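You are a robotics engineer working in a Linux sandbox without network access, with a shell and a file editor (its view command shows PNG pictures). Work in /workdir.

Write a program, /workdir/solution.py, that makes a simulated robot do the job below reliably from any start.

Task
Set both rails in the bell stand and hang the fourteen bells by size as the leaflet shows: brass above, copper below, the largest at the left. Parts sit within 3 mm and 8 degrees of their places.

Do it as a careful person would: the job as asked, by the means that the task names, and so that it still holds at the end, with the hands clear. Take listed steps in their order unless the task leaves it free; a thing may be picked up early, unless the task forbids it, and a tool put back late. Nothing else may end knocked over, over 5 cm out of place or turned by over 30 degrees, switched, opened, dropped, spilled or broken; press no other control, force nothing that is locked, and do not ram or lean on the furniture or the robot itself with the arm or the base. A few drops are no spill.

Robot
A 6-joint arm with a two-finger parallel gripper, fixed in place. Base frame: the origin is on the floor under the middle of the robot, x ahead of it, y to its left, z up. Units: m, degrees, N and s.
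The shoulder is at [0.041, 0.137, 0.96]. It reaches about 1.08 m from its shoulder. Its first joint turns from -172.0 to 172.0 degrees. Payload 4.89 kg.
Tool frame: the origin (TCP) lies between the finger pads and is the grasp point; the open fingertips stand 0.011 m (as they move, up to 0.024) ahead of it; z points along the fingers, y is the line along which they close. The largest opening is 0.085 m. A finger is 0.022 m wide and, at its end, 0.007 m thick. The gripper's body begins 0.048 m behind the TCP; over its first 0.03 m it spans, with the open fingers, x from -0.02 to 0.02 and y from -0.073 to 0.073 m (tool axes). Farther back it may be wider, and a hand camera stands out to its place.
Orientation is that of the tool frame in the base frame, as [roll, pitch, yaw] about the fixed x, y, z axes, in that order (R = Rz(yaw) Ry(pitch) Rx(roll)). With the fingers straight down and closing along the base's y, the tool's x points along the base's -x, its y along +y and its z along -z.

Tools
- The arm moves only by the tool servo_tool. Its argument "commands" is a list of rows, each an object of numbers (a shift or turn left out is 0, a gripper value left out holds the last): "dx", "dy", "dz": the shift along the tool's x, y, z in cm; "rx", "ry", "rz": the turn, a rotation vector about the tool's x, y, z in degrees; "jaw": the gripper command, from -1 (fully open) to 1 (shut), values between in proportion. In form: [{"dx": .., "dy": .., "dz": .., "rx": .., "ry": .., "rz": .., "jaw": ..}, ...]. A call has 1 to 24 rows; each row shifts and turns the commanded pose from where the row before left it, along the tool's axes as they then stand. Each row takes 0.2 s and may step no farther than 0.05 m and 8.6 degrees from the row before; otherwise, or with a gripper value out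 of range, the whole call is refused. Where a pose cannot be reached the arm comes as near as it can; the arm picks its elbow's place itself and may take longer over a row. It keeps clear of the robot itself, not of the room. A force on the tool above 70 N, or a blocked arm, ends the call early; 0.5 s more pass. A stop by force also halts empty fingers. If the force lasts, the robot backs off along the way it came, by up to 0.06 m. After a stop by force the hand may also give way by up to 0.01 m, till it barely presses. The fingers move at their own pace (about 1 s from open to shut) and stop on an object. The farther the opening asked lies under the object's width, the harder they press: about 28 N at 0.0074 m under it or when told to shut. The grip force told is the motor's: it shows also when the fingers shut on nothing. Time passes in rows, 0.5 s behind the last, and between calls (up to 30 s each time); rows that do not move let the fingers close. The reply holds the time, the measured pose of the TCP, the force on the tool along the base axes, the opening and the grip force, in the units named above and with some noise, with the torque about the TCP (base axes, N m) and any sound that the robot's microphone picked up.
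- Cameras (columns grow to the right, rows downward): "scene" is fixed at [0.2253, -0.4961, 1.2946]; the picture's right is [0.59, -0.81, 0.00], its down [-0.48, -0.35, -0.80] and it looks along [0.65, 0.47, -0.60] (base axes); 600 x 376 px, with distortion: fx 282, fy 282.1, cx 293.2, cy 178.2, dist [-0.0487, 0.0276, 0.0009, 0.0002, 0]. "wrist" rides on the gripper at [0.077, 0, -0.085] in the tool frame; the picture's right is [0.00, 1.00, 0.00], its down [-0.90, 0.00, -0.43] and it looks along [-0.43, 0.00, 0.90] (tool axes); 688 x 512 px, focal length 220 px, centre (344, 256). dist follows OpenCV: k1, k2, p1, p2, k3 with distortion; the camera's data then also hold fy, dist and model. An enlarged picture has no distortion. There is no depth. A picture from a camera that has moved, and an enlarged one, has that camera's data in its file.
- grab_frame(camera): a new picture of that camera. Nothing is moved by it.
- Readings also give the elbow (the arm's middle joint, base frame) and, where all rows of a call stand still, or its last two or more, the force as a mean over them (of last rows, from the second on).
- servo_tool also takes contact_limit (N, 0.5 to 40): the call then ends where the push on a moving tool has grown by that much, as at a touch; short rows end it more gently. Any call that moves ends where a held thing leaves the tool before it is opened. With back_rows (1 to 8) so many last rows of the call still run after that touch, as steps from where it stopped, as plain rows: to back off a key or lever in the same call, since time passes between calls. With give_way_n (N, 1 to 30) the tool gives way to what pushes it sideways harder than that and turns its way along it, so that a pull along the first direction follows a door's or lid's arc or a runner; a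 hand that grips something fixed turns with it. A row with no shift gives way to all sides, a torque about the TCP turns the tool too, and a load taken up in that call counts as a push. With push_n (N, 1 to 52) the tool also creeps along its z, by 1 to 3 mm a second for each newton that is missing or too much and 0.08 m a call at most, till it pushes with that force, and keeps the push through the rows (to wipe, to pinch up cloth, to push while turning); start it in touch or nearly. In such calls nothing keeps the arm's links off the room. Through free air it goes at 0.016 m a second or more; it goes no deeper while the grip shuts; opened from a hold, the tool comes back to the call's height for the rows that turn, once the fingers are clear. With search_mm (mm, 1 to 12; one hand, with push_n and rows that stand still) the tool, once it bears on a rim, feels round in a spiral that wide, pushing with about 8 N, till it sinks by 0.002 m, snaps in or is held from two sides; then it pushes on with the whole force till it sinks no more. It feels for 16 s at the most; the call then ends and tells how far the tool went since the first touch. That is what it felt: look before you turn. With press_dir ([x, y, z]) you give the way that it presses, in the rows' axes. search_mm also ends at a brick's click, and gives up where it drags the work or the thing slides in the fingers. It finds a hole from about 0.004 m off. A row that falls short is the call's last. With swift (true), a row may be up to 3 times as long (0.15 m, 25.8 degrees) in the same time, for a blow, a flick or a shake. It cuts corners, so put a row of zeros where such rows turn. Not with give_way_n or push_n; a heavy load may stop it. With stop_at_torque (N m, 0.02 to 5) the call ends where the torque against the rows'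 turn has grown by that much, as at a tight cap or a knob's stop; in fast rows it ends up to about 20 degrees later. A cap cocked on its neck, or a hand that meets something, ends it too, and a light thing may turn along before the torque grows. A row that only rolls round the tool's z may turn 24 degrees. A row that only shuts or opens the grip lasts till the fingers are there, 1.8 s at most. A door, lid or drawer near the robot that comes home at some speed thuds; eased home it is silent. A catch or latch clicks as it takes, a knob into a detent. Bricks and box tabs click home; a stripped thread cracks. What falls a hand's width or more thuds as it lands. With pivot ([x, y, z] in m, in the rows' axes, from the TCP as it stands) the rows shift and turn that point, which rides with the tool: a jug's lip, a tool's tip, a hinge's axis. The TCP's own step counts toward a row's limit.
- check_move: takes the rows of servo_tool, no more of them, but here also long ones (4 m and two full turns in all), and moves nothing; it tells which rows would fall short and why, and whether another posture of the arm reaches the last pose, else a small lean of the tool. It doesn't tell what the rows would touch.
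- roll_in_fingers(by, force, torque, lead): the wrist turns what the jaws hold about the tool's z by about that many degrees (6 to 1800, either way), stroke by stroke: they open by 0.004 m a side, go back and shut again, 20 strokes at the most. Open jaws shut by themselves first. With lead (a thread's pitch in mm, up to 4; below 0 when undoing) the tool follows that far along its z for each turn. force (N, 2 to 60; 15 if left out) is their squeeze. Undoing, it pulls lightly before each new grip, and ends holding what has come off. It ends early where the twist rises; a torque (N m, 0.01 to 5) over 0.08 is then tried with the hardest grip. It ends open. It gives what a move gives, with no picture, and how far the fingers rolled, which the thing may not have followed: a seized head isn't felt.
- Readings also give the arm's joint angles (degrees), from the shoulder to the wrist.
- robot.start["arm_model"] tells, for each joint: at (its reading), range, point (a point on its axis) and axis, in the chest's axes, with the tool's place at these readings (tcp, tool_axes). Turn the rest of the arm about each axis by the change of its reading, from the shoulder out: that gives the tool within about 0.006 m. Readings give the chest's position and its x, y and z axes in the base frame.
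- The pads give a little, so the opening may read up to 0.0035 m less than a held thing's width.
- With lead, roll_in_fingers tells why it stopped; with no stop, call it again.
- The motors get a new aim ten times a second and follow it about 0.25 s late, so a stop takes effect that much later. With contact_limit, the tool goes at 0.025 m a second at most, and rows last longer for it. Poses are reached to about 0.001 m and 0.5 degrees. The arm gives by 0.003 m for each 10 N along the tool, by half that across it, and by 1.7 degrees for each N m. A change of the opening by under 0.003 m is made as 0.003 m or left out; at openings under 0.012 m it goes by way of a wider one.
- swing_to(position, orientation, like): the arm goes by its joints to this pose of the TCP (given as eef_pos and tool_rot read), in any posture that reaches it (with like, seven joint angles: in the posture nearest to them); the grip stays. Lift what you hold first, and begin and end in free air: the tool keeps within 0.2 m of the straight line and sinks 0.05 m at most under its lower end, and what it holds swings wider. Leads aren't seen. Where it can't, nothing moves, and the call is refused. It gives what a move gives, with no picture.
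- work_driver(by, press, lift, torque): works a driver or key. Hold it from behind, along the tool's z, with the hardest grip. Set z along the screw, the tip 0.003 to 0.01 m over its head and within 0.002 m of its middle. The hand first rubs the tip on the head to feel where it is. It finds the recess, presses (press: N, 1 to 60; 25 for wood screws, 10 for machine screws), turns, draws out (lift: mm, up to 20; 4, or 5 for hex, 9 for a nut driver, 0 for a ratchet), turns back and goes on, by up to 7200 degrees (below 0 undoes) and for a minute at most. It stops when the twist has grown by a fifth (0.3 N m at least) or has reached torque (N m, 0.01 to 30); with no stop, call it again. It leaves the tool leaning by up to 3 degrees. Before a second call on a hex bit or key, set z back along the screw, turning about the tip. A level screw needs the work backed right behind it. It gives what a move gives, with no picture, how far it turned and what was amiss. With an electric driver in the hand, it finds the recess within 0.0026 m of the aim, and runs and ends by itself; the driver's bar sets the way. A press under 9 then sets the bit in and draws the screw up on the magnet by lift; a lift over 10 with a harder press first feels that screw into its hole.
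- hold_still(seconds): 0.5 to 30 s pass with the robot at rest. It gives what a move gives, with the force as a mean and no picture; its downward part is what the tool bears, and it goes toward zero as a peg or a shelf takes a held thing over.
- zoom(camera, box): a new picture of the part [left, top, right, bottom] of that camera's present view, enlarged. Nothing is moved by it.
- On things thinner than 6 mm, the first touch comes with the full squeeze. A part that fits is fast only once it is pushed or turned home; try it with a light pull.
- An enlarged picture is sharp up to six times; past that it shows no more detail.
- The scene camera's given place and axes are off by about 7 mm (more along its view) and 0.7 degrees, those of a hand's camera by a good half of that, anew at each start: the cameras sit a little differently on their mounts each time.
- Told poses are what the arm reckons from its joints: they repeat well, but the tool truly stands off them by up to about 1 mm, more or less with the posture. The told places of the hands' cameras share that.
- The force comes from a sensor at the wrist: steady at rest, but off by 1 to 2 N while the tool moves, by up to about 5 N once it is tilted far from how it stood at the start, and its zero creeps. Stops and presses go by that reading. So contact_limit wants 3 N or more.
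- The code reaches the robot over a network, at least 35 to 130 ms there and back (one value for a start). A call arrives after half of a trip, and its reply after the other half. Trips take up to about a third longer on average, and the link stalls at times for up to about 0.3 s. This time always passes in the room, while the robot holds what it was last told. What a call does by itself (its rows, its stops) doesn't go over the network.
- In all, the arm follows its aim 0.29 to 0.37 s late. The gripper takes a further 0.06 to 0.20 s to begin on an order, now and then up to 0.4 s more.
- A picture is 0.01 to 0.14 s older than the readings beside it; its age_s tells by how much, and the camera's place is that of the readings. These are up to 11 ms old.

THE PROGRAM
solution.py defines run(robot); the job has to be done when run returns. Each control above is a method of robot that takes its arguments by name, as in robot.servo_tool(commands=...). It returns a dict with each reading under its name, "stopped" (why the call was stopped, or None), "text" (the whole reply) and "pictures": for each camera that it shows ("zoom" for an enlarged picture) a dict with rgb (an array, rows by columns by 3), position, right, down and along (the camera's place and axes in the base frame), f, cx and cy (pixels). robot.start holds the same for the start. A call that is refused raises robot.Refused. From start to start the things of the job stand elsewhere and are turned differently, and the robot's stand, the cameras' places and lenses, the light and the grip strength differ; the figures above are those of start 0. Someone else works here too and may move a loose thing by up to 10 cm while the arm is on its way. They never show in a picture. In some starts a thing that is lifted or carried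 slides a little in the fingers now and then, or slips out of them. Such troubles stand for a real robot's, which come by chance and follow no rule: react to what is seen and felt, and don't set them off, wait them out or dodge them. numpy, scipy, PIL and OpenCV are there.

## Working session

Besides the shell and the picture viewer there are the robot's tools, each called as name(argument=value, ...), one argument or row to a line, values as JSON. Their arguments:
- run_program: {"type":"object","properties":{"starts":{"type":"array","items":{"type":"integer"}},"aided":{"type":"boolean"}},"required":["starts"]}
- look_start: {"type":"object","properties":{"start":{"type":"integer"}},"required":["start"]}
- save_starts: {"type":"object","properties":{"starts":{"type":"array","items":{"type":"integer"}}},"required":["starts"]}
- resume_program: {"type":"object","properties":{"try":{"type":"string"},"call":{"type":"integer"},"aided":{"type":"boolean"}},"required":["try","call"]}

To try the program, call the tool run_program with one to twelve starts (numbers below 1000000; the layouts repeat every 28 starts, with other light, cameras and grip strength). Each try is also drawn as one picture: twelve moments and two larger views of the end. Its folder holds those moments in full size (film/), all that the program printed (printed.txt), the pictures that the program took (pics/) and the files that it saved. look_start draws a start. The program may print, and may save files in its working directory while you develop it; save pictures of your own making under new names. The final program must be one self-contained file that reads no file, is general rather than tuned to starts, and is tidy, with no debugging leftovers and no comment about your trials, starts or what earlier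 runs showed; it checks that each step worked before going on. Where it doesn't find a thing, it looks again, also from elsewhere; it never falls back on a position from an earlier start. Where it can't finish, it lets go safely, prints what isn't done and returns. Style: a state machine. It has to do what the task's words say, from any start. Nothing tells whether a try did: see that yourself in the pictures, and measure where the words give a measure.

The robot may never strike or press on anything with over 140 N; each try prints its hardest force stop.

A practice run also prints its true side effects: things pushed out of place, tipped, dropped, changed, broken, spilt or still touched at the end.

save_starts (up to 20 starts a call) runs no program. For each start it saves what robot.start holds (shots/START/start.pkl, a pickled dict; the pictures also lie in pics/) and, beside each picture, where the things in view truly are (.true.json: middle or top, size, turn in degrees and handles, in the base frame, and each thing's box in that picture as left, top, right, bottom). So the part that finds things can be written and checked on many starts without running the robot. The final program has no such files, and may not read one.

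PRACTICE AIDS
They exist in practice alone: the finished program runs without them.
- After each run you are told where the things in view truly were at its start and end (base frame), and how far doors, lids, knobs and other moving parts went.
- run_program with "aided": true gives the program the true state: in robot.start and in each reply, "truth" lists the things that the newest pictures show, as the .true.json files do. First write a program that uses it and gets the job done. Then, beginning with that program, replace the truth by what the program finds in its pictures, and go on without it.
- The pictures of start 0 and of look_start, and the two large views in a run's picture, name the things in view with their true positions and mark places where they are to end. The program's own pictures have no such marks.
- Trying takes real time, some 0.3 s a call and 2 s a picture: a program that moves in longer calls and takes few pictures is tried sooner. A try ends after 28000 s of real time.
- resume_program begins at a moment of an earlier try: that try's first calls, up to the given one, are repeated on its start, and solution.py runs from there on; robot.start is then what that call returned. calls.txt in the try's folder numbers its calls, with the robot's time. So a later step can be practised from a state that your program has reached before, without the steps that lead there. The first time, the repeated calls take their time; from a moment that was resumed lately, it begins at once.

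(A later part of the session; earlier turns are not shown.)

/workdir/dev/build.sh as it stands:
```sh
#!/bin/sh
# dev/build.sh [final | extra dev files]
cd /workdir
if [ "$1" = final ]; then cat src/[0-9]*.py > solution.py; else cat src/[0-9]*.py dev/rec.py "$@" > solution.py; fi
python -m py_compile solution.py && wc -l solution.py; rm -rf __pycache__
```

```bash
cd /workdir && cat src/60_job.py
```

```text
# ------------------------------------------------------------------ knowing where things are

TABLE_HEIGHT = 0.74     # roughly; the pictures of the stand give it exactly


class Stuck(Exception):
    """A step cannot be carried out."""


class Workplace:
    """Keeps the poses of the things on the table, looks for them, and moves the arm between them."""

    WIDE = ((-48, 22), (0, -3), (48, 22))       # headings and leans of three looks
    PAIR = ((-35, 30), (35, 30))
    LOW = ((25, 52), (0, 66), (-25, 52))

    def __init__(self, arm):
        self.arm = arm
        self.poses = {}
        self.last_seen = {}
        self.told_apart = set()     # the bells whose size has been made sure of

    def forget(self, part):
        if part in self.poses:
            self.last_seen[part] = apply(self.poses.pop(part), part.middle)

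    def room(self, *without):
        return Room(self.arm.linkage, {part: pose for part, pose in self.poses.items() if part not in without})

    def on_table(self, x, y):
        """A point of the table top, given from the stand."""
        return apply(self.poses[STAND], (x, y, 0))

    def in_stand(self, part):
        """Whether the part is, or was last seen, on or over the stand's board."""
        place = self.poses[part][:3, 3] if part in self.poses else self.last_seen.get(part, np.zeros(3))
        return (abs(apply(inverse(self.poses[STAND]), place)) < Stand.BOARD[1])[:2].all()

    def go(self, *goals, hand=None):
        """Travels through the goals, round everything known. False if there is no way or the arm was stopped."""
        room, way = self.room(), [self.arm.pose]
        for goal in goals:
            leg = room.route(way[-1], goal, hand or Hand(self.arm.opening))
            if leg is None:
                return False
            way += leg
        return self.arm.move(*way[1:])

    def shoot(self, target, radius, held=()):
        """A picture that knows what may hide what; held pairs a part with its pose in the hand."""
        shot = self.arm.shoot(target, radius)
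        shot.set_screens({**self.poses, **{part: shot.tool @ in_hand for part, in_hand in held}})
        return shot

    def look(self, target, radius, distance, views, subject=None):
        """Pictures of a target from the views, or from the nearest ones that the arm and a clear sight allow."""
        room, hand, shots = self.room(), Hand(self.arm.opening), []
        screens = self.room(subject).boxes
        changes = sorted(itertools.product((0, 15, -15, 30, -30), (0, 12, 24, 36, 48, -12), (1, 1.25, 1.5)),
                         key=lambda change: abs(change[0]) + abs(change[1]) + 70 * change[2])
        if (self.arm.pose[:3, 3] - target) @ turn(EZ, bearing(target))[:, 1] < 0:
            views = views[::-1]
        for heading, lean in views:
            for swing, tilt, stretch in changes:
                tool = self.arm.viewpoint(target, distance * stretch, heading + swing + bearing(target) / 2, lean + tilt)
                eye = (tool @ self.arm.mount)[:3, 3]
                hidden = screens.hide(eye, (target + 15 * MM * unit(eye - target))[None], 2 * MM)[0]
                if not (hidden and subject) and room.gap(tool, hand) > 14 * MM and self.go(tool):
                    shots.append(self.shoot(target, radius))
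                    break
        if not shots:
            raise Stuck("there is no place to look from")
        return shots

    def find_stand(self):
        """Finds the stand from above the table, and calibrates the wrist camera on it."""
        arm = self.arm
        arm.move(shifted(arm.pose, max(TABLE_HEIGHT + 0.36 - arm.pose[2, 3], 0) * EZ), opening=FULL_OPENING)
        for x, y in ((0.55, 0), (0.62, 0.15), (0.62, -0.15), (0.45, 0)):
            arm.move(frame((x, y, TABLE_HEIGHT + 0.41), tool_axes(0, 22)))
            middle = np.array([x + 0.28, y, TABLE_HEIGHT])
            self.poses = {STAND: find_on_table(STAND, middle, (240, 240), [arm.shoot(middle, 1.0)]).pose}
            shots = []
            for side, views in ((0.2, ((-50, 20), (10, 25))), (0, ((-20, -5), (20, 35))), (-0.2, ((-10, 25), (50, 20)))):
                shots += self.look(self.on_table(0, side) + 0.09 * EZ, 0.17 if side else 0.21, 0.34, views)
            rough = find_on_table(STAND, self.on_table(0, 0), (60, 60), shots)
            pads = arm.shoot(apply(arm.pose, (0, 0, 0)), 0.045)
            stand, mount_error, offsets = calibrate(rough.pose, shots, pads, arm.linkage)
            if align(STAND, stand, shots, LEVEL).support > SURE:
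                self.poses[STAND], arm.mount_error, arm.linkage.offsets = stand, mount_error, offsets
                return
        raise Stuck("the stand was not found")

    def track_stand(self, held):
        """Measures the stand from where the hand is. If it has gone from its place, backs away and finds it anew."""
        stand = self.poses[STAND]
        shots = [self.shoot(stand[:3, 3], 1.0, held)]
        fit = align(STAND, stand, shots, leeway((3, 3, 1), (0.01, 0.01, 1)), (4, 3, 1.5))
        stayed = fit.support > CLOSE + 0.04
        if not stayed:
            for _ in range(3):
                self.arm.move(shifted(self.arm.pose, (-0.04, 0, 0.05)))
                shots.append(self.arm.shoot(stand[:3, 3], 1.0))
            rough = find_on_table(STAND, stand[:3, 3], (130, 130), shots[1:]).pose
            fit = best_fit(align(STAND, pose, shots[1:], leeway((5, 5, 0.3), (0.01, 0.01, 2)))
                           for pose in (stand, frame(rough[:3, 3], turn(EZ, bearing(rough[:3, 0])))))
        if fit.support < SURE:
            raise Stuck("the stand is not to be seen")
        for part in [part for part in self.poses if self.in_stand(part)]:
            self.poses[part] = fit.pose @ inverse(stand) @ self.poses[part]
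        return stayed

    def find_fixture(self, part, middle, half, radius, distance, views):
        """Finds a tray or the leaflet, and returns the pictures. Where it isn't seen, it looks farther round."""
        for more in (1, 1.4):
            shots = self.look(middle + 0.03 * EZ, more * radius, more * distance, views)
            fit = find_on_table(part, middle, more * np.array(half), shots)
            if fit.support > LIKELY:
                self.poses[part] = fit.pose
                break
        return shots

    def survey(self):
        """Looks over the table behind the stand, beside it and in front of it."""
        self.find_fixture(LEAFLET, self.on_table(0.14, 0), (120, 540), 1.0, 0.5, ((-5, 40), (35, 40)))
        for tray, x, y in ((BELL_TRAYS[1], -0.11, -0.36), (BELL_TRAYS[0], -0.11, 0.36), (RAIL_TRAY, -0.19, 0)):
            middle = self.on_table(x, y)
            shots = self.find_fixture(tray, middle, (60, 60), 0.2, 0.33, self.WIDE)
            if tray is RAIL_TRAY:
                self.note_rails(middle, shots, thorough=False)
            else:
                self.note_standing_bells(blobs(shots, middle, 220), shots)

    def credit(self, part, fit):
        """A fit's support, less what speaks against it: that the part would float, be sunk in, or be mostly hidden."""
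        gap = self.room(part).boxes.gap(apply(fit.pose, part.skin)).min() / MM
        return fit.support - 0.03 * (max(-gap - 2.5, 0) + np.clip(gap - 3, 0, 1)) - 0.5 * max(0.5 - fit.seen, 0)

    def note_rails(self, middle, shots, thorough):
        """Looks for the missing rails: lying square and low, and if thorough also askew, rolled over or high up."""
        sweeps = [(range(-15, 16), [0], [0], 40)]
        if thorough:
            sweeps = [(range(-15, 16), [0], range(0, 180, 30), 55),
                      (range(-12, 13), [0], range(0, 180, 45), 230),
                      (np.arange(-12, 13, 1.5), np.arange(-24, 25, 1.5), (0, 90), 230),
                      (np.arange(-40, 41, 1.3), (-3, -1.5, 0, 1.5, 3), (0, 90), 55)]
        for sweep in sweeps:
            for shot in shots:
                shot.set_screens(self.poses)
            missing = [rail for rail in RAILS if rail not in self.poses]
            known = [self.poses[rail] for rail in RAILS if rail in self.poses]
            fits = find_rails(frame(middle, self.poses[STAND][:3, :3]), shots, known, *sweep) if missing else []
            self.poses.update(zip(missing, [fit.pose for fit in fits if self.credit(missing[0], fit) > CLOSE]))

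    def taken(self, spot, poses):
        """Whether one of the bells at these poses is at the spot."""
        return any(np.linalg.norm((apply(pose, bell.middle) - spot) * (1, 1, 0.5)) < 0.45 * bell.size + 4 * MM
                   for bell, pose in poses if isinstance(bell, Bell))

    def note_standing_bells(self, spots, shots):
        """Gives the missing bells the spots where they stand upright, each size once."""
        missing = [bell for bell in BELLS if bell not in self.poses]
        room, finds, favourites = self.room(), [], []
        for spot in spots[:45] if missing else ():
            others = [*self.poses.items(), *favourites]
            fits = {} if self.taken(spot, others) else bells_at(spot, missing, shots, fallen=False)
            for bell, fit in fits.items():
                fit.support -= room.doubt(bell, fit.pose)
            best = max(fits, key=lambda bell: fits[bell].support, default=None)
            if best and fits[best].support > SURE and not self.taken(apply(fits[best].pose, best.middle), others):
                finds.append(fits)
                favourites.append((best, fits[best].pose))
                if sum(bell.metal == best.metal for bell, _ in favourites) == sum(
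                        bell.metal == best.metal for bell in missing):
                    break
        table = np.array([[fits[bell].support if bell in fits else 0 for bell in missing] for fits in finds])
        for row, column in zip(*linear_sum_assignment(-table)) if finds else ():
            if table[row, column] > max(SURE, table[row].max() - 0.06):
                bell = missing[column]
                turned = [finds[row][bell].pose @ frame(axes=turn(EZ, yaw)) for yaw in (0, 20, -20)]
                self.poses[bell] = best_fit(align(bell, pose, shots, UPRIGHT, (3, 2, 1.5)) for pose in turned).pose

    def note_fallen_bell(self, bell, spots, shots):
        """Tries the spots for a bell in any attitude, and takes a close look at the likely ones."""
        for first in range(0, min(len(spots), 75), 15):
            finds = []
            for spot in spots[first:first + 15]:
                if not self.taken(spot, self.poses.items()):
                    finds += [replace(fit, support=self.credit(bell, fit))
                              for fit in bells_at(spot, [bell], shots, fallen=True).values()
                              if not self.taken(apply(fit.pose, bell.middle), self.poses.items())]
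                    if finds and finds[-1].support > SURE + 0.08:
                        break
            fit = polish(bell, best_fit(finds).pose, shots, FREE) if finds else None
            if fit and self.credit(bell, fit) > SURE - 0.03:
                self.identify(bell, fit.pose)
            if bell in self.poses:
                return

    def identify(self, bell, pose):
        """Looks closely at what seems to be this bell, and notes it as the bell that it fits best."""
        try:
            shots = self.look(apply(pose, 0.7 * bell.middle), 0.065, 0.21, self.WIDE, subject=bell)
        except Stuck:
            return
        again = bells_at(apply(pose, bell.middle), [bell], shots, fallen=True).values()
        pose = best_fit([align(bell, pose, shots, FREE), *again]).pose
        rivals = [other for other in bell.likenesses(2) if other not in self.poses or other not in self.told_apart]
        for _ in range(2):
            fits = {other: polish(other, pose, shots, FREE) for other in (bell, *rivals)}
            pose = max(fits.values(), key=lambda fit: fit.support).pose
        room = self.room(*fits)
        best = max(fits, key=lambda other: fits[other].support - 0.03 * (other in self.poses)
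                   - min(room.doubt(other, fits[other].pose), 0.08))
        others = [(other, pose) for other, pose in self.poses.items() if other is not best]
        if self.credit(best, fits[best]) > PLAIN and not self.taken(apply(fits[best].pose, best.middle), others):
            self.rename(bell, best, fits[best].pose)

    def rename(self, bell, other, pose):
        """What was taken for the bell is the other one; so the bell may be where the other was thought to be."""
        if other in self.poses:
            self.poses[bell] = self.poses[other]
        self.forget(bell)
        self.told_apart.discard(bell)
        self.poses[other] = pose
        self.told_apart.add(other)

    def refresh(self, middle, shots):
        """Forgets the things round the middle that are no longer where they were, and follows shifted trays."""
        near = {part: pose for part, pose in self.poses.items()
                if np.linalg.norm((pose[:3, 3] - middle) * (1, 1, 2)) < 0.19 and pose[2, 3] < middle[2] + 0.08}
        for part, pose in near.items():
            stayed = align(part, pose, shots, leeway(1, 0.3 if part not in BELLS else 4), (3, 1.5))
            if isinstance(part, Tray):
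                fit = find_on_table(part, pose[:3, 3], (60, 60), shots)
                if fit.support > max(stayed.support + 0.05, LIKELY):
                    self.poses[part] = fit.pose
            elif part in (*RAILS, *BELLS) and stayed.support < (SURE - 0.04 if part in BELLS else CLOSE):
                self.forget(part)
        for shot in shots:
            shot.set_screens(self.poses)

    def search(self, part):
        """Looks for a part round where it was last seen, then all over the table."""
        places = [self.on_table(x, y) for x, y in ((-0.13, 0), (-0.1, 0.36), (-0.1, -0.36), (-0.14, 0.18),
                                                   (-0.14, -0.18), (0.05, 0), (-0.05, 0.52), (-0.05, -0.52))]
        home = places[1 + METALS.index(part.metal) if isinstance(part, Bell) else 0] - 0.03 * EX
        start = np.r_[self.last_seen.get(part, home)[:2], home[2]]
        first = start if isinstance(part, Bell) else np.r_[min(start[0], places[0][0] + 0.07), start[1:]]
        for middle in [first] + sorted(places, key=lambda place: np.linalg.norm(place - start)):
            with suppress(Stuck):
                self.search_round(middle, part, start)
            if part in self.poses:
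                return True
        return False

    def search_round(self, middle, part, likeliest):
        if isinstance(part, Rail):
            shots = self.look(middle + 0.06 * EZ, 0.25, 0.38, self.WIDE)
            self.refresh(middle, shots)
            self.note_rails(middle, shots, thorough=True)
            return
        shots = self.look(middle + 0.03 * EZ, 0.2, 0.33, self.WIDE + (self.LOW if self.in_stand(part) else ()))
        self.refresh(middle, shots)
        spots = blobs(shots, middle, 200)
        ranks = [rank + np.linalg.norm(spot - likeliest) / (4 * MM) for rank, spot in enumerate(spots)]
< truncated lines 269-349 >
...  # lower a rail into its posts
    HANG = auto()       # thread a bell on its hook
    RELEASE = auto()    # let the part go in its place
    SET_DOWN = auto()   # put the part on a tray, to take it anew
    CLEAR = auto()      # take down what bars the way to a bell that has fallen into the stand
    CHECK = auto()      # measure the part in its place
    REVIEW = auto()     # look over the whole stand
    DONE = auto()


class Job:
    """The state machine. Each state is a method that returns the next state."""

    TRIES = 14      # for each place

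    def __init__(self, robot):
        self.arm = Arm(robot)
        self.world = Workplace(self.arm)
        self.places = [*SEATS.values(), *HOOKS.values()]
        self.filled, self.tries, self.failed_grasps = set(), Counter(), []
        self.place = self.part = None
        self.goal = None        # the place, unless the part has to wait on a tray
        self.grasp = self.width = self.in_hand = self.lay = None

    @property
    def poses(self):
        return self.world.poses

    def planner(self):
        return Planner(self.arm.linkage, self.poses, self.part, self.goal)

    def loaded_hand(self):
        return Hand(self.arm.opening, self.part, self.in_hand)

    def run(self):
        state = State.SURVEY
        while state is not State.DONE:
            try:
                state = getattr(self, state.name.lower())()
            except (Stuck, self.arm.robot.Refused) as trouble:
                print(f"{state.name}: {trouble}")
                state = self.recover(state)
        self.finish()

    def recover(self, state):
        if state in (State.SURVEY, State.REVIEW):
            return State.DONE
        self.tries[self.place] += 1
        if self.arm.holding:
            return self.lower_and_let_go(self.arm.pose[2, 3] - TABLE_HEIGHT) if state is State.SET_DOWN else State.SET_DOWN
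        return State.CHOOSE

    def survey(self):
        self.world.find_stand()
        self.world.survey()
        return State.CHOOSE

    def choose(self):
        """Rails go before bells; but a bell that has fallen into the stand goes before all that would shut it in."""
        waiting = [place for place in self.places if place not in self.filled and self.tries[place] < self.TRIES]
        strays = [place for place in waiting if isinstance(place, Hook) and self.world.in_stand(place.bell)]
        ready = [place for place in waiting if isinstance(place, Seat) or place.seat in self.filled]
        if not ready:
            return State.REVIEW
        urgent = [*SEATS.values(), *(hook for hook in strays if hook.bell in self.poses)]
        self.place = min(strays + ready, key=lambda place: 0 if place in urgent else self.tries[place] // 5)
        self.goal = self.place if self.place in ready else None
        if isinstance(self.place, Seat):
            seated = [seat.occupant(self.poses) for seat in SEATS.values() if seat in self.filled]
            self.part = min((rail for rail in RAILS if rail not in seated), key=self.rail_order)
        else:
            self.part = self.place.bell
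        self.tries.update((self.place, self.part))
        return State.PICK if self.part in self.poses else State.SEARCH

    def rail_order(self, rail):
        """The rail in work goes first, then one that lies low: the other may have to be taken by its hooks."""
        if rail is self.part or rail not in self.poses:
            return self.tries[rail] // 5, 0
        return self.tries[rail] // 5, apply(self.poses[rail], Rail.HOOK[2])[2] - 0.02 * self.poses[rail][0, 3]

    def search(self):
        part, world = self.part, self.world
        last_seen = world.last_seen.get(part, np.inf)
        if self.goal and np.linalg.norm(last_seen - apply(self.goal.pose(self.poses), part.middle)) < 30 * MM:
            if self.measure_in_place(self.goal, part):
                self.filled.add(self.goal)
                return State.CHOOSE
        if part not in self.poses and not world.search(part):
            self.tries[self.place] += self.TRIES // 2
            raise Stuck(f"{part.name} was not found")
        return State.PICK

    def holding(self):
        """Whether the fingers still hold the part as wide as they took it."""
        return self.arm.holding and self.arm.opening > 0.6 * self.width

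    def lost(self):
        """The part has left the fingers."""
        self.world.last_seen[self.part] = apply(self.arm.pose @ self.in_hand, self.part.middle)
        self.open_and_back_off()
        return State.CHOOSE

    def open_and_back_off(self):
        self.arm.grip(max(self.width + LET_GO, 14 * MM))
        self.arm.move(self.arm.pose @ frame(-40 * MM * EZ), stride=10 * MM)

    def pick(self):
        arm, part, planner = self.arm, self.part, self.planner()
        for grasp in itertools.islice(planner.grasps(self.failed_grasps), 30):
            hand, tool = Hand(grasp.opening), self.poses[part] @ grasp.pose
            before = tool @ frame(-(45 if isinstance(part, Bell) else 35) * MM * EZ)
            if planner.room.free([tool, before], hand, 1 * MM) and self.reach(before, grasp.opening):
                break
        else:
            if isinstance(part, Bell) and self.goal and self.world.in_stand(part) and SEATS["copper"] in self.filled:
                return State.CLEAR
            self.world.forget(part)
            raise Stuck(f"there is no way to grasp {part.name}")
        if not self.world.confirm(part):
            return State.CHOOSE
        pose = self.poses[part]
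        tool = pose @ grasp.pose
        self.world.forget(part)
        arm.move(tool @ frame(-28 * MM * EZ), tool, stride=5 * MM, touch=6, rest=0)
        if within(arm.pose, tool, 2.5, 3):
            arm.grip(0)
        self.grasp, self.width, self.lay = grasp, arm.opening, pose[:3, :3]
        self.in_hand = inverse(arm.pose) @ pose
        if not arm.holding or abs(self.width - grasp.width) > (1.8 * MM if grasp.final else 0.5 * grasp.width):
            self.failed_grasps.append(tool)
            arm.grip(grasp.opening)
            arm.move(before, stride=15 * MM)
            return State.CHOOSE
        return self.lift(pose, before)

    def reach(self, goal, opening):
        """Travels to a pose with the fingers set to an opening."""
        way = self.world.room().route(self.arm.pose, goal, Hand(min(opening, self.arm.opening)))
        if way is None:
            return False
        if opening < self.arm.opening - 2 * MM:
            self.arm.grip(opening)
        if not self.arm.move(*way):
            raise Stuck("the arm met something on its way")
        if opening > self.arm.opening + 2 * MM:
            self.arm.grip(opening)
        return True

    def lift(self, pose, before):
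        """Takes the grasped part out of where it was: off a hook, straight up, or back the way the hand came."""
        arm, room, hand = self.arm, self.world.room(), self.loaded_hand()
        tool = arm.pose
        hooks = [hook.way_in(self.poses) for hook in HOOKS.values() if hook.seat in self.filled]
        on_hook = next((way for way in hooks if within(way[-1], pose, 20, 180)), None)
        if on_hook:
            way = [shifted(tool, step[:3, 3] - pose[:3, 3]) for step in on_hook[-2::-1]]
            free = arm.move(*way, stride=4 * MM, touch=4, rest=0)
        else:
            rise, wanted_gap = (35 * MM, 8 * MM) if isinstance(self.part, Bell) else (42 * MM, 0)
            ends = [shifted(tool, rise * EZ), shifted(before, 12 * MM * EZ)]
            end = max(ends, key=lambda end: min(room.gap(end, hand), wanted_gap))
            free = arm.move(shifted(tool, 6 * MM * EZ), end, stride=5 * MM, touch=8, rest=0)
        if not free and self.holding():
            self.failed_grasps.append(tool)
        return State.CARRY if free and arm.holding else self.lost()

    def carry(self):
        """Brings the part before its place, low and from the front, not over the stand."""
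        way = self.way_to_place() if self.grasp.final and self.holding() else None
        arrived = False
        if way and not within(self.arm.pose, way[0], 100, 180):
            before = apply(inverse(self.poses[STAND]), (way[0] @ self.in_hand)[:3, 3])
            front = shifted(way[0], self.poses[STAND][:3, :3] @ (self.place.front(before) - before))
            if self.world.room().gap(front, self.loaded_hand()) > 12 * MM:
                arrived = self.world.go(front, way[0], hand=self.loaded_hand())
        if way and not arrived and self.holding():
            arrived = self.world.go(way[0], hand=self.loaded_hand())
        if not self.arm.holding:
            return self.lost()
        if not arrived or not self.holding():
            return State.SET_DOWN
        if not self.world.track_stand([(self.part, self.in_hand)]):
            way = self.way_to_place()
            if not (way and self.world.go(way[0], hand=self.loaded_hand())):
                return State.SET_DOWN
        return State.SEAT if isinstance(self.part, Rail) else State.HANG

    def way_to_place(self):
        return self.planner().way_to_place(self.in_hand, self.grasp.width, 0)

    def measured_way(self):
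        """The way to the place for the part as it now sits in the fingers; None if there is none."""
        in_hand = self.world.in_hand(self.part, self.in_hand)
        if in_hand is None:
            return None
        self.in_hand = in_hand
        return self.way_to_place()

    def seat(self):
        """Lowers the rail into the posts until they bear it. Once let go, it settles in their slots."""
        way = self.measured_way()
        if way is None or not self.arm.move(way[0], stride=10 * MM, rest=3):
            return State.SET_DOWN
        self.arm.move(shifted(way[1], -1 * MM * EZ), stride=2.5 * MM, touch=5)
        return State.RELEASE

    def hang(self):
        """Threads the ring on the hook and lowers it into the bend; where it meets something it backs out."""
        arm = self.arm
        for _ in range(3):
            way = self.measured_way()
            if way is None:
                break
            if arm.move(*way[:-1], stride=4 * MM, touch=3.5, rest=0) and self.holding():
                again = self.measured_way() or way
                arm.move(again[-2], again[-1], stride=2 * MM, touch=3.5)
                if within(arm.pose, again[-1], 4, 4):
                    return State.RELEASE
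            if not self.holding():
                return self.lost()
            passed = [pose for pose in way[:-1] if (arm.pose - pose)[0, 3] > -1 * MM]
            if not arm.move(*passed[::-1], way[0], stride=4 * MM, touch=7, rest=0):
                return self.lost()
        return State.SET_DOWN

    def release(self):
        self.open_and_back_off()
        return State.CHECK

    def set_down(self):
        """Brings the part over a free spot of a tray, corrects for any slip on the way, and lowers it."""
        arm = self.arm
        for _ in range(2):
            if not arm.holding:
                return self.lost()
            in_hand = self.world.in_hand(self.part, self.in_hand)
            self.in_hand = self.in_hand if in_hand is None else in_hand
            planner = self.planner()
            for lay in (self.lay, (arm.pose @ self.in_hand)[:3, :3]):
                _, tool = planner.rest(self.in_hand, arm.opening + LET_GO, lay)
                if tool is not None and (self.world.go(shifted(tool, 20 * MM * EZ), hand=self.loaded_hand())
                                         or not arm.holding):
                    break
            else:
                raise Stuck(f"there is no free spot to set {self.part.name} down")
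        return self.lower_and_let_go(40 * MM) if arm.holding else self.lost()

    def lower_and_let_go(self, depth):
        self.arm.move(shifted(self.arm.pose, -depth * EZ), stride=2.5 * MM, touch=4)
        pose = self.arm.pose @ self.in_hand
        self.world.last_seen[self.part] = apply(pose, self.part.middle)
        self.open_and_back_off()
        if isinstance(self.part, Bell):
            self.world.identify(self.part, pose)
        return State.CHOOSE

    def clear(self):
        """Sets aside the nearest bell of the lower rail, or that rail once it is bare."""
        seat, stray = SEATS["copper"], self.poses[self.part]
        hung = [bell for bell, hook in HOOKS.items() if hook.seat is seat and hook in self.filled]
        self.tries[self.place] -= 1
        self.part = min(hung, key=lambda bell: apart(self.poses[bell], stray)[0], default=seat.occupant(self.poses))
        self.place, self.goal = HOOKS.get(self.part, seat), None
        self.tries[self.place] += 1
        self.filled.remove(self.place)
        return State.PICK

    def check(self):
        if self.measure_in_place(self.place, self.part):
            self.filled.add(self.place)
        return State.CHOOSE

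    def measure_in_place(self, place, part, **limits):
        """Takes a close look at a place. True if the part sits there; its pose is kept if it is seen at all."""
        world = self.world
        self.poses[part] = place.pose(self.poses)
        if isinstance(part, Rail):
            shots = world.look(self.poses[part][:3, 3], 0.17, 0.26, ((-40, 25), (0, 15), (40, 25)))
            pose = world.measure_rail(part, shots)
        else:
            shots = world.look(apply(self.poses[part], 0.4 * part.middle), 0.075, 0.19, world.PAIR, part)
            pose = world.measure_bell(part, shots)
        return pose is not None and place.holds(pose, self.poses, **limits)

    def review(self):
        """Looks over all hung bells once more, and takes up again any that has been disturbed."""
        limits, disturbed = {"mm": 2.6, "degrees": 6.5}, False
        for group in (BELLS[0:4], BELLS[4:7], BELLS[11:14], BELLS[7:11]):
            hung = [bell for bell in group if HOOKS[bell] in self.filled]
            if hung:
                middle = np.mean([apply(self.poses[bell], 0.5 * bell.middle) for bell in hung], axis=0)
                shots = self.world.look(middle, 0.1, 0.22, self.world.PAIR)
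            for bell in hung:
                hook, pose = HOOKS[bell], self.world.measure_bell(bell, shots)
                fine = pose is not None and hook.holds(pose, self.poses, **limits)
                if not fine and not self.measure_in_place(hook, bell, **limits):
                    self.filled.discard(hook)
                    disturbed = True
        return State.CHOOSE if disturbed else State.DONE

    def finish(self):
        """Takes the hand clear, and tells what is left undone."""
        if STAND in self.poses:
            self.world.go(frame(self.world.on_table(-0.26, 0) + 0.33 * EZ, tool_axes(0, 35)))
        undone = [place.name for place in self.places if place not in self.filled]
        print("Not done: " + ", ".join(undone) if undone else "Both rails are set and all fourteen bells hang.")


def run(robot):
    Job(robot).run()
```

```bash
cd /workdir && sed -n 265,352p src/60_job.py
```

```text
        shots = self.look(middle + 0.03 * EZ, 0.2, 0.33, self.WIDE + (self.LOW if self.in_stand(part) else ()))
        self.refresh(middle, shots)
        spots = blobs(shots, middle, 200)
        ranks = [rank + np.linalg.norm(spot - likeliest) / (4 * MM) for rank, spot in enumerate(spots)]
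        spots = [spots[index] for index in np.argsort(ranks)]
        self.note_standing_bells(spots, shots)
        if part not in self.poses:
            self.note_fallen_bell(part, spots, shots)

    def confirm(self, part):
        """Takes a last look at a part that is about to be grasped. False if it is gone, or may be another one."""
        pose, is_bell = self.poses[part], isinstance(part, Bell)
        self.forget(part)
        shots = [self.shoot(apply(pose, 0.6 * part.middle), 0.045 if is_bell else 0.14)]
        freedom = leeway((1.5, 1.5, 0.5), (1, 1, 6)) if is_bell else leeway(1, (0.7, 2, 0.7))
        fit = align(part, pose, shots, freedom, FINE)
        if fit.support < SURE:
            return False
        if is_bell and part not in self.told_apart:
            rival = max(align(other, pose @ frame((other.drop - part.drop) * EZ), shots, freedom, FINE).support
                        for other in part.likenesses(1))
            if fit.support < max(rival + 0.04, PLAIN):
                self.identify(part, fit.pose)
                return False
            self.told_apart.add(part)
        self.poses[part] = fit.pose
        return True

    def measure_rail(self, rail, shots):
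        """The pose of a rail in its seat, measured against the stand in the same pictures; None if it is gone."""
        fit = polish(rail, self.poses[rail], shots, FREE)
        stand = align(STAND, self.poses[STAND], shots, leeway(2, 0.3), (3, 1.5))
        if fit.support < SURE:
            self.forget(rail)
            return None
        self.poses[rail] = self.poses[STAND] @ inverse(stand.pose) @ fit.pose
        return self.poses[rail]

    def measure_bell(self, bell, shots):
        """The pose of a bell on its hook, measured against the rail in the same pictures; None if it is gone."""
        rail, bend = HOOKS[bell].seat.occupant(self.poses), Rail.HOOKS[bell.rank, 1]
        seen = align(rail, self.poses[rail], shots, leeway(1.5, (0.1, 0.5, 0.1)), (3, 2, 1.2)).pose
        freedom = leeway(6, (3, 3, 20))
        fit = polish(bell, self.poses[bell], shots, freedom)
        if fit.support < CLOSE + 0.08:
            poses = [self.poses[bell] @ frame(axes=turn(EZ, yaw)) for yaw in range(-60, 61, 15)]
            guesses = best_guesses(bell, poses, shots, grid((-16, 20), (-4, 4), (-2, 8), 2), 2)
            fit = best_fit([fit] + [polish(bell, guess, shots, freedom) for _, guess in guesses[:2]])
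        for other in bell.likenesses(1):
            rival = align(other, fit.pose, shots, freedom, FINE)
            if rival.support > max(fit.support + 0.07, PLAIN):
                self.rename(bell, other, rival.pose)
                return None
        if fit.support < CLOSE:
            self.forget(bell)
            return None
        self.poses[bell] = fit.pose
        return shifted(fit.pose, apply(self.poses[rail], bend) - apply(seen, bend))

    def in_hand(self, part, expected):
        """The pose of the held part in the tool frame; None if the picture doesn't show it."""
        target = apply(self.arm.pose @ expected, 0.6 * part.middle)
        shot = self.shoot(target, 0.05 if isinstance(part, Bell) else 0.2)
        pose = shot.tool @ expected
        freedom = leeway((1, 1, 4), 5)
        fit = align(part, pose, [shot], freedom, FINE)
        if fit.support < SURE + 0.1:
            turns = [Rotation.from_rotvec(spin / MM, degrees=True).as_matrix()
                     for spin in (around((8, 24, 8), 8) if isinstance(part, Bell) else around((3, 12, 3), 1.5))]
            poses = [frame(pose[:3, 3], shot.tool[:3, :3] @ axes @ expected[:3, :3]) for axes in turns]
            guesses = best_guesses(part, poses, [shot], grid((-3, 3), (-3, 3), (-9, 3), 1.5), 1.2, 120)
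            fit = best_fit([fit] + [align(part, guess, [shot], leeway((2, 2, 5), 10), (2.5, 1.5, 1), prior=pose)
                                    for _, guess in guesses[:5]])
        return inverse(shot.tool) @ fit.pose if fit.support > CLOSE else None


# ------------------------------------------------------------------ the job

class State(Enum):
    SURVEY = auto()     # find the stand, the trays, the rails and the bells
    CHOOSE = auto()     # take the next place that is not filled yet
    SEARCH = auto()     # look for a part that is not where it was
    PICK = auto()       # grasp the part and lift it
    CARRY = auto()      # bring it before its place
    SEAT = auto()       # lower a rail into its posts
    HANG = auto()       # thread a bell on its hook
    RELEASE = auto()    # let the part go in its place
    SET_DOWN = auto()   # put the part on a tray, to take it anew
```

```bash
cd /workdir && cat src/50_planning.py src/40_arm.py
```

```text
# ------------------------------------------------------------------ planning

AMPLE = 30 * MM     # gaps are not measured beyond this
LET_GO = 5.5 * MM   # how far the fingers open to let a part go


class Hand:
    """The room that the hand takes at some opening, with what it holds."""

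    def __init__(self, opening, part=None, in_hand=None):
        boxes = hand_boxes(opening)
        groups, points = [(np.eye(4), boxes)], [box_corners(boxes)]
        if part:
            groups.append((in_hand, np.array([[part.skin.min(0), part.skin.max(0)]])))
            points.append(apply(in_hand, part.skin[::3]))
        self.boxes, self.points, self.loaded = Boxes(*groups), np.concatenate(points), part is not None
        self.low, self.high = self.points.min(0) - AMPLE, self.points.max(0) + AMPLE

    def gap(self, points):
        """The least gap to points that are given in the tool frame."""
        for axis in range(3):
            points = points[(points[:, axis] > self.low[axis]) & (points[:, axis] < self.high[axis])]
        return self.boxes.gap(points).min(initial=AMPLE)


empty_hand = lru_cache(maxsize=500)(Hand)


class Room:
    """The free space between the table and the parts at their poses."""

    LINK_RADIUS = 58 * MM

    def __init__(self, linkage, poses):
        self.linkage, self.table = linkage, poses[STAND][2, 3]
        self.brink = poses[STAND][0, 3] - 0.21      # nothing is carried nearer to the table's edge than this
        top = box((-330, 800), (-900, 900), (-700, 0))
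        self.boxes = Boxes((poses[STAND], top[None]), *[(pose, part.solids) for part, pose in poses.items()])
        self.points = np.concatenate([apply(pose, part.skin) for part, pose in poses.items()])

    def gap(self, tool, hand):
        """The least gap round hand and arm; there is none where the arm does not reach."""
        joints = self.linkage.joints(tool)
        links = along_lines(np.stack([joints[:4], joints[1:5]], 1), 30 * MM)[0]
        return min(hand.gap(apply(inverse(tool), self.points)), self.boxes.gap(apply(tool, hand.points)).min(),
                   self.boxes.gap(links).min() - self.LINK_RADIUS, AMPLE if self.linkage.allows(tool, joints) else 0)

    def doubt(self, bell, pose):
        """How much support a bell's pose forfeits by not resting on anything."""
        return 0.04 * max(abs(self.boxes.gap(apply(pose, bell.body)).min()) / MM - 1.2, 0)

    def free(self, way, hand, margin, stride=12 * MM):
        return all(self.gap(pose, hand) > margin
                   for start, end in zip(way, way[1:]) for pose in between(start, end, stride, 5))

    def way_up(self, tool, hand, height):
        """Poses that lead from the tool's up to a height: straight, or after backing out from under something."""
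        margin = min(self.gap(tool, hand) - 1.5 * MM, 6 * MM)
        for back, way in itertools.product((0, 0.03, 0.06, 0.1, 0.15), (-tool[:3, 2], -EX)):
            out = shifted(tool, back * way)
            top = shifted(out, max(height - out[2, 3], 0) * EZ)
            if self.gap(top, hand) > 10 * MM and self.free([tool, out, top], hand, margin):
                return [tool, out, top]
        return None

    def route(self, start, goal, hand):
        """A low, free way between two poses, without the first; None if there is none."""
        if self.gap(goal, hand) <= 0:
            return None
        margin = min(12 * MM, self.gap(start, hand) - 1.5 * MM, self.gap(goal, hand) - 1.5 * MM)
        if (margin > 8 * MM or within(start, goal, 60, 20)) and self.free([start, goal], hand, margin):
            return [goal]
        lowest = max(start[2, 3], goal[2, 3])
        for height in lowest + np.array([0, 0.02, 0.04, 0.07, 0.1, 0.14, 0.19, 0.25]):
            up, down = self.way_up(start, hand, height), self.way_up(goal, hand, height)
            for detour in self.detours(up[-1], down[-1]) if up and down else ():
                if hand.loaded and any(pose[0, 3] < min(self.brink, start[0, 3], goal[0, 3]) for pose in detour):
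                    continue
                if self.free([up[-1], *detour, down[-1]], hand, 10 * MM, 20 * MM):
                    way = up + detour + down[::-1]
                    return [pose for last, pose in zip(way, way[1:]) if not within(pose, last, 0.1, 0.1)]
        return None

    def detours(self, start, end):
        """Ways between two poses: straight, nearer to the robot, and with the wrist turning the long way."""
        middle = frame((start[:3, 3] + end[:3, 3]) / 2, tool_axes(bearing(start[:3, 3] + end[:3, 3]), 20))
        yield []
        yield [middle]
        for back in (0, 0.04, 0.09, 0.15):
            x = min(start[0, 3], end[0, 3]) - back
            first, second, third = (shifted(pose, (x - pose[0, 3]) * EX) for pose in (start, middle, end))
            yield [first, third]
            yield [first, second, third]


class Seat:
    """The place of a rail, in the two posts for one metal."""

    def __init__(self, metal):
        self.metal = metal
        self.name = f"the rail for the {metal} bells"

    def pose(self, poses):
        return poses[STAND] @ STAND.seat(self.metal)

    def way_in(self, poses):
        """The poses that lead the part from free air to its place."""
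        return [shifted(self.pose(poses), lift * MM * EZ) for lift in (Stand.SLOT_DEPTH + 12, 0)]

    def front(self, before):
        """The point from which the part comes to a point before its place, both given from the stand."""
        return before - 50 * MM * EX

    def occupant(self, poses):
        """The rail that sits here, if any."""
        return next((rail for rail in RAILS if rail in poses and self.holds(poses[rail], poses)), None)

    def holds(self, pose, poses):
        ends = Rail.BAR * EY
        off = apply(pose, ends) - apply(self.pose(poses), ends)
        return np.linalg.norm(off, axis=1).max() < 3 * MM and within(pose, self.pose(poses), 2.5, 6)


class Hook:
    """The place of a bell, on a hook of its rail."""

    HUNG = np.array([0.7, 0, -5.8]) * MM        # the middle of a resting ring from the hook's bend

    def __init__(self, bell):
        self.bell, self.name, self.seat = bell, bell.name, SEATS[bell.metal]

    def pose(self, poses):
        rail = poses[self.seat.occupant(poses)]
        return frame(apply(rail, Rail.HOOKS[self.bell.rank, 1]), poses[STAND][:3, :3]) @ frame(self.HUNG)

    def way_in(self, poses):
        """The ring goes along the wire without touching it; the largest bell keeps away from the post."""
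        tip = (Rail.HOOK[2] - Rail.HOOK[1] - self.HUNG) / MM - (0, 0, 0.5)
        aside = np.array([0, -2.2 if self.bell.rank == 0 else 0, 0])
        steps = [tip + aside + (-40, 0, 2), tip + aside + (-5, 0, 0), tip + aside + (0, 0, -1),
                 aside + (0, 0, 5), aside / 3 + (-0.3, 0, 0)]
        return [self.pose(poses) @ frame(step * MM) for step in steps]

    def front(self, before):
        return np.array([-0.17, before[1], self.bell.drop + 0.034])

    def holds(self, pose, poses, mm=2.0, degrees=5.0):
        return within(facing(pose, self.pose(poses)), self.pose(poses), mm, degrees)


def facing(pose, other):
    """A bell's pose or the same turned half round, whichever is more like the other pose."""
    return pose if pose[:3, 0] @ other[:3, 0] > 0 else pose @ HALF_TURN


HALF_TURN = frame(axes=turn(EZ, 180))
SEATS = {metal: Seat(metal) for metal in METALS}
HOOKS = {bell: Hook(bell) for bell in BELLS}


class Planner:
    """Chooses how to take a part, and how to bring it to its place or, if it has none for now, to a tray."""

    DETOUR = 10     # the cost of having to set the part down and take it anew

    def __init__(self, linkage, poses, part, place):
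        self.poses, self.part, self.place = poses, part, place
        self.room = Room(linkage, {other: pose for other, pose in poses.items() if other is not part})

    def way_to_place(self, in_hand, width, margin):
        """The tool poses that bring the part to its place; None if the hand doesn't get there."""
        if not self.place:
            return None
        way = [pose @ inverse(in_hand) for pose in self.place.way_in(self.poses)]
        if isinstance(self.part, Bell) and way[0][0, 0] > 0:
            way = [pose @ in_hand @ HALF_TURN @ inverse(in_hand) for pose in way]
        hand = empty_hand(width + LET_GO)
        return way if all(self.room.gap(pose, hand) > margin for pose in way[::-1]) else None

    @cached_property
    def spots(self):
        """Points to set the part down on; roomy ones near its place come first."""
        raised = self.room.points[self.room.points[:, 2] > self.room.table + 11.5 * MM]
        goal = self.place.pose(self.poses) if self.place else self.poses[STAND]

        def space(spot):
            return np.hypot(*(raised - spot).T[:2]).min(initial=0.09)

        def cost(spot):
            far = max(np.hypot(*(spot - self.room.linkage.base)[:2]) - 0.76, 0)
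            return far / 2 - space(spot) + np.linalg.norm(spot - goal[:3, 3]) / 10

        if isinstance(self.part, Rail):
            spots = apply(self.poses[RAIL_TRAY], np.array([(x, 0, 18) for x in (15, 40, 48, -10, -25)]) * MM)
            return [spot for spot in spots if space(spot) > 22 * MM]
        spots = [spot for tray, pose in self.poses.items() if tray in BELL_TRAYS or tray is RAIL_TRAY and self.place
                 for spot in apply(pose, tray.spots) if space(spot) > 0.8 * self.part.size + 5 * MM]
        spots, chosen = np.array(sorted(spots, key=cost)), []
        while len(spots) and len(chosen) < 4:
            chosen.append(spots[0])
            spots = spots[np.linalg.norm(spots - spots[0], axis=1) > 0.09]
        return chosen

    def rests(self, in_hand, lay):
        """Attitudes to set the part down in, with their costs.

        A bell that is not tilted much rights itself; one that has to lie is laid with its ring toward the robot.
        """
        if isinstance(self.part, Rail):
            return [(cost, self.poses[STAND][:3, :3] @ turn(EY, roll))
                    for cost, roll in ((0, 0), (2, 15), (2, -15), (3, 30), (3, -30), (5, -50), (10, 90), (11, 105), (12, 118))]
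        yaws = range(-150, 181, 30)
        return ([(abs(tilt) / 8, turn(EZ, yaw) @ turn(in_hand[1, :3], tilt))
                 for tilt in (0, 12, -12, 24, -24) for yaw in yaws] +
                [(7 + abs(yaw) / 30, turn(EZ, 180 + yaw - bearing(lay[:, 2])) @ lay) for yaw in yaws])

    def rest(self, in_hand, opening, lay):
        """The cost and the tool pose of the best way to set the part down; lay is an attitude it may lie in."""
        options, hand = [], Hand(opening, self.part, in_hand)
        for cost, axes in self.rests(in_hand, lay):
            tool = frame(-axes @ self.part.middle, axes) @ inverse(in_hand)
            if tool[2, 2] < -0.42:
                lowest = apply(tool, hand.points)[:, 2].min()
                options.append((cost + (1 - tool[1, 1]) / 4, shifted(tool, (0.5 * MM - lowest) * EZ)))
        for (cost, tool), spot in itertools.product(sorted(options, key=lambda option: option[0]), self.spots):
            tool = shifted(tool, spot)
            if self.room.gap(tool, empty_hand(opening)) > 0 and self.room.gap(shifted(tool, 0.02 * EZ), hand) > 6 * MM:
                return cost, tool
        return np.inf, None

    def grasps(self, failed):
        """The grasps that can be made, the best first. Tool poses like the failed ones count as worse."""
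        pose = self.poses[self.part]

        def to_take(grasp):
            tool = pose @ grasp.pose
            gap = self.room.gap(tool, empty_hand(grasp.opening)) if tool[2, 2] < -0.2 else 0
            if gap < 0.5 * MM or not self.fits_round(grasp):
                return np.inf
            tight, slanted = max(4 - gap / MM, 0) / 2, 2 * (1 + tool[2, 2])
            return tight + slanted + 8 * sum(within(tool, other, 8, 25) for other in failed)

        def to_bring(grasp):
            in_hand = inverse(grasp.pose)
            if grasp.final and self.way_to_place(in_hand, grasp.width, 1.5 * MM):
                return 0
            return self.DETOUR * grasp.final + self.rest(in_hand, grasp.width + LET_GO, pose[:3, :3])[0]

        stages = (to_take, to_bring)
        grasps = self.part.grasps + (self.part.pinches(pose[:3, :3]) if isinstance(self.part, Bell) else [])
        queue = sorted((grasp.cost + self.DETOUR * (not grasp.final), index, 0) for index, grasp in enumerate(grasps))
        while queue and queue[0][0] < np.inf:
            cost, index, stage = heapq.heappop(queue)
            if stage == len(stages):
                yield grasps[index]
            else:
                heapq.heappush(queue, (cost + stages[stage](grasps[index]), index, stage + 1))

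    def fits_round(self, grasp):
        """Whether the hand, open and shut, meets the part only where it is meant to."""
        skin = apply(inverse(grasp.pose), self.part.skin)
        return (empty_hand(grasp.opening).gap(skin) > 1.5 * MM
                and empty_hand(grasp.width + 2.5 * MM).gap(skin) > 1 * MM)


# ------------------------------------------------------------------ the arm

def between(start, end, stride, swing=8.0):
    """Poses on the straight way from start to end, the last one being end."""
    distance, angle = apart(end, start)
    count = int(np.ceil(max(distance / stride, angle / swing, 1)))
    step = difference(end, start)
    return [nudged(start, step * (i + 1) / count) for i in range(count)]


class Linkage:
    """Closed-form kinematics of the arm with its elbow up."""

    def __init__(self, start):
        model = start["arm_model"]
        chest = np.array(start["chest position"])
        points, axes = chest + np.array(model["point"]), np.array(model["axis"])
        self.base = points[0]
        self.offset = (points[5] - points[0]) @ axes[1]
        self.upper, self.fore = (np.linalg.norm(np.cross(points[b] - points[a], axes[1]))
                                 for a, b in ((1, 3), (3, 4)))
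        self.wrist = (points[5] - points[6]) @ axes[5]
        self.hand = (chest + model["tcp"] - points[5]) @ axes[6]
        self.roll_limit = model["range"][6][1] - 8
        self.spans = [np.linalg.norm(self.upper * EX + turn(EZ, fold) @ (self.fore * EX))
                      for fold in (model["range"][3][1] - 10, 18)]
        self.offsets = np.zeros(4)      # by how much the hinges truly stand off their readings

    def cross_axis(self, tool):
        """The direction of the shoulder's, elbow's and first wrist joint's axes."""
        out = tool[:3, 3] - self.hand * tool[:3, 2] - self.base
        pan = bearing(out) - np.degrees(np.arcsin(min(self.offset / np.hypot(*out[:2]), 1)))
        return turn(EZ, pan) @ EY

    def roll(self, tool):
        """The last joint's turn from its middle, counter-clockwise from above."""
        cross = self.cross_axis(tool)
        return np.degrees(np.arctan2(-cross @ tool[:3, 0], cross @ tool[:3, 1]))

    def joints(self, tool):
        """The joints' places from the flange to the shoulder."""
        cross, along = self.cross_axis(tool), tool[:3, 2]
        third = tool[:3, 3] - self.hand * along
        second = third + self.wrist * unit(np.cross(cross, along))
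        first = second - self.offset * cross
        span = np.linalg.norm(first - self.base)
        rise = np.arccos(np.clip((span ** 2 + self.upper ** 2 - self.fore ** 2) / (2 * span * self.upper), -1, 1))
        elbow = self.base + self.upper * turn(cross, -np.degrees(rise)) @ unit(first - self.base)
        return np.array([third + 0.1 * along, third, second, first, elbow, self.base])

    def allows(self, tool, joints):
        """Whether the arm takes this posture well within its limits."""
        return (self.spans[0] < np.linalg.norm(joints[3] - self.base) < self.spans[1]
                and abs(self.cross_axis(tool) @ tool[:3, 2]) < 0.92 and abs(self.roll(tool)) < self.roll_limit)

    def hinges(self, tool):
        """Place and axis of the shoulder, the elbow and two wrist joints."""
        (_, third, second, first, elbow, base), cross = self.joints(tool), self.cross_axis(tool)
        return [(base, cross), (elbow, cross), (first, cross), (third, unit(third - second))]

    def error(self, tool):
        """The motion from where the arm reckons its tool to be to where it is."""
        return swung(self.hinges(tool), self.offsets)


class Arm:
    """Motion, grip and pictures in terms of poses of the base frame."""

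    def __init__(self, robot):
        self.robot, self.reading = robot, robot.start
        self.linkage = Linkage(robot.start)
        self.lens = robot.start["pictures"]["wrist"]
        self.mount_error = np.eye(4)
        self.pairs = []
        self.learn_mount(self.told_camera(self.lens))

    @property
    def told_tool(self):
        axes = Rotation.from_euler("xyz", self.reading["tool_rot"], degrees=True).as_matrix()
        return frame(self.reading["eef_pos"], axes)

    @staticmethod
    def told_camera(picture):
        axes = np.array([picture[name] for name in ("right", "down", "along")]).T
        return frame(picture["position"], Rotation.from_matrix(axes).as_matrix())

    def learn_mount(self, camera):
        """Splits the way from the told tool to the told camera into the mount and a bias of the readings."""
        self.pairs.append((self.told_tool, camera))
        tools, cameras = np.array(self.pairs).swapaxes(0, 1)
        rows = [np.c_[tool[:3, :3], np.eye(3)] for tool in tools] + [0.3 * np.eye(6)[3:]]
        ways = np.r_[(cameras - tools)[:, :3, 3].ravel(), 0, 0, 0]
        shift, self.bias = np.linalg.lstsq(np.concatenate(rows), ways, rcond=None)[0].reshape(2, 3)
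        turns = Rotation.from_matrix(tools[:, :3, :3].swapaxes(1, 2) @ cameras[:, :3, :3])
        self.mount = frame(shift, turns.mean().as_matrix())

    @property
    def reckoned(self):
        return shifted(self.told_tool, self.bias)

    @property
    def pose(self):
        return self.linkage.error(self.reckoned) @ self.reckoned

    @property
    def opening(self):
        return float(np.clip(self.reading["gripper_width"], 0, FULL_OPENING + 1 * MM))

    @property
    def holding(self):
        return self.opening > 1.2 * MM and self.reading["grip_force"] > 8

    def move(self, *poses, stride=35 * MM, opening=None, touch=None, rest=1):
        """Goes through the poses, resting so many rows at each. False if it was stopped.

        With touch it goes only until it feels so many newtons.
        """
        rows, last = [], self.reckoned
        for goal in poses:
            for pose in between(last, inverse(self.linkage.error(goal)) @ goal, stride):
                step = difference(inverse(last) @ pose, np.eye(4))
                values = np.r_[100 * step[:3], np.degrees(step[3:])].tolist()
                rows.append(dict(zip(("dx", "dy", "dz", "rx", "ry", "rz"), values)))
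                last = pose
            rows += [{"dx": 0.0} for _ in range(rest)]
        if opening is not None:
            rows[0]["jaw"] = self.jaw(opening)
        limit = {"contact_limit": touch} if touch else {}
        for first in range(0, len(rows), 24):
            self.reading = self.robot.servo_tool(commands=rows[first:first + 24], **limit)
            if self.reading["stopped"]:
                return False
        return True

    @staticmethod
    def jaw(opening):
        return float(np.clip(1 - 2 * opening / FULL_OPENING, -1, 1))

    def grip(self, opening):
        self.reading = self.robot.servo_tool(commands=[{"jaw": self.jaw(opening)}, {"dx": 0.0}, {"dx": 0.0}])

    def viewpoint(self, target, distance, heading, lean, below=12.0):
        """The tool pose that has the target so many degrees off the camera's axis, away from the fingers."""
        axes = tool_axes(heading, lean)
        sight = axes @ self.mount[:3, :3] @ turn(EX, below) @ EZ
        return frame(target - distance * sight - axes @ self.mount[:3, 3], axes)

    def shoot(self, target, radius):
        """A wrist picture, enlarged on a ball of that radius round the target."""
        local = apply(inverse(self.pose @ self.mount @ self.mount_error), target)
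        size = np.array(self.lens["rgb"].shape[1::-1])
        depth = max(local[2], 0.03)
        scale = self.lens["f"] / depth
        half = size / 2 * np.clip(2 * scale * radius / size[1], 1 / 5, 1)
        middle = np.clip([self.lens["cx"], self.lens["cy"]] + scale * local[:2], half, size - half)
        if 2 * half[0] > 0.9 * size[0]:
            picture = self.robot.grab_frame(camera="wrist")["pictures"]["wrist"]
        else:
            window = [int(round(v)) for v in np.r_[middle - half, middle + half]]
            picture = self.robot.zoom(camera="wrist", box=window)["pictures"]["zoom"]
        told = self.told_camera(picture)
        self.learn_mount(told)
        camera = self.linkage.error(told @ inverse(self.mount)) @ told
        return Shot(picture, camera @ self.mount_error, camera @ inverse(self.mount), self.opening, depth)
```

```bash
cd /workdir && cp -r src dev/src_022 && dev/build.sh final && python dev/story.py 022_start4 880 1100 | cut -c1-200 | head -90
```

```text
1949 solution.py
022_start4 | rail@882 c down | b7@889 P stuck | rail@889 ?889 (-200,-1,29u) SEATED | c4@914 P c LEFT ?924 (-154,-390,10) aside ?956 (-258,-118,11) aside HUNG | c5@1005 HUNG | c6@1024 HUNG | b3@1043 ?1
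```

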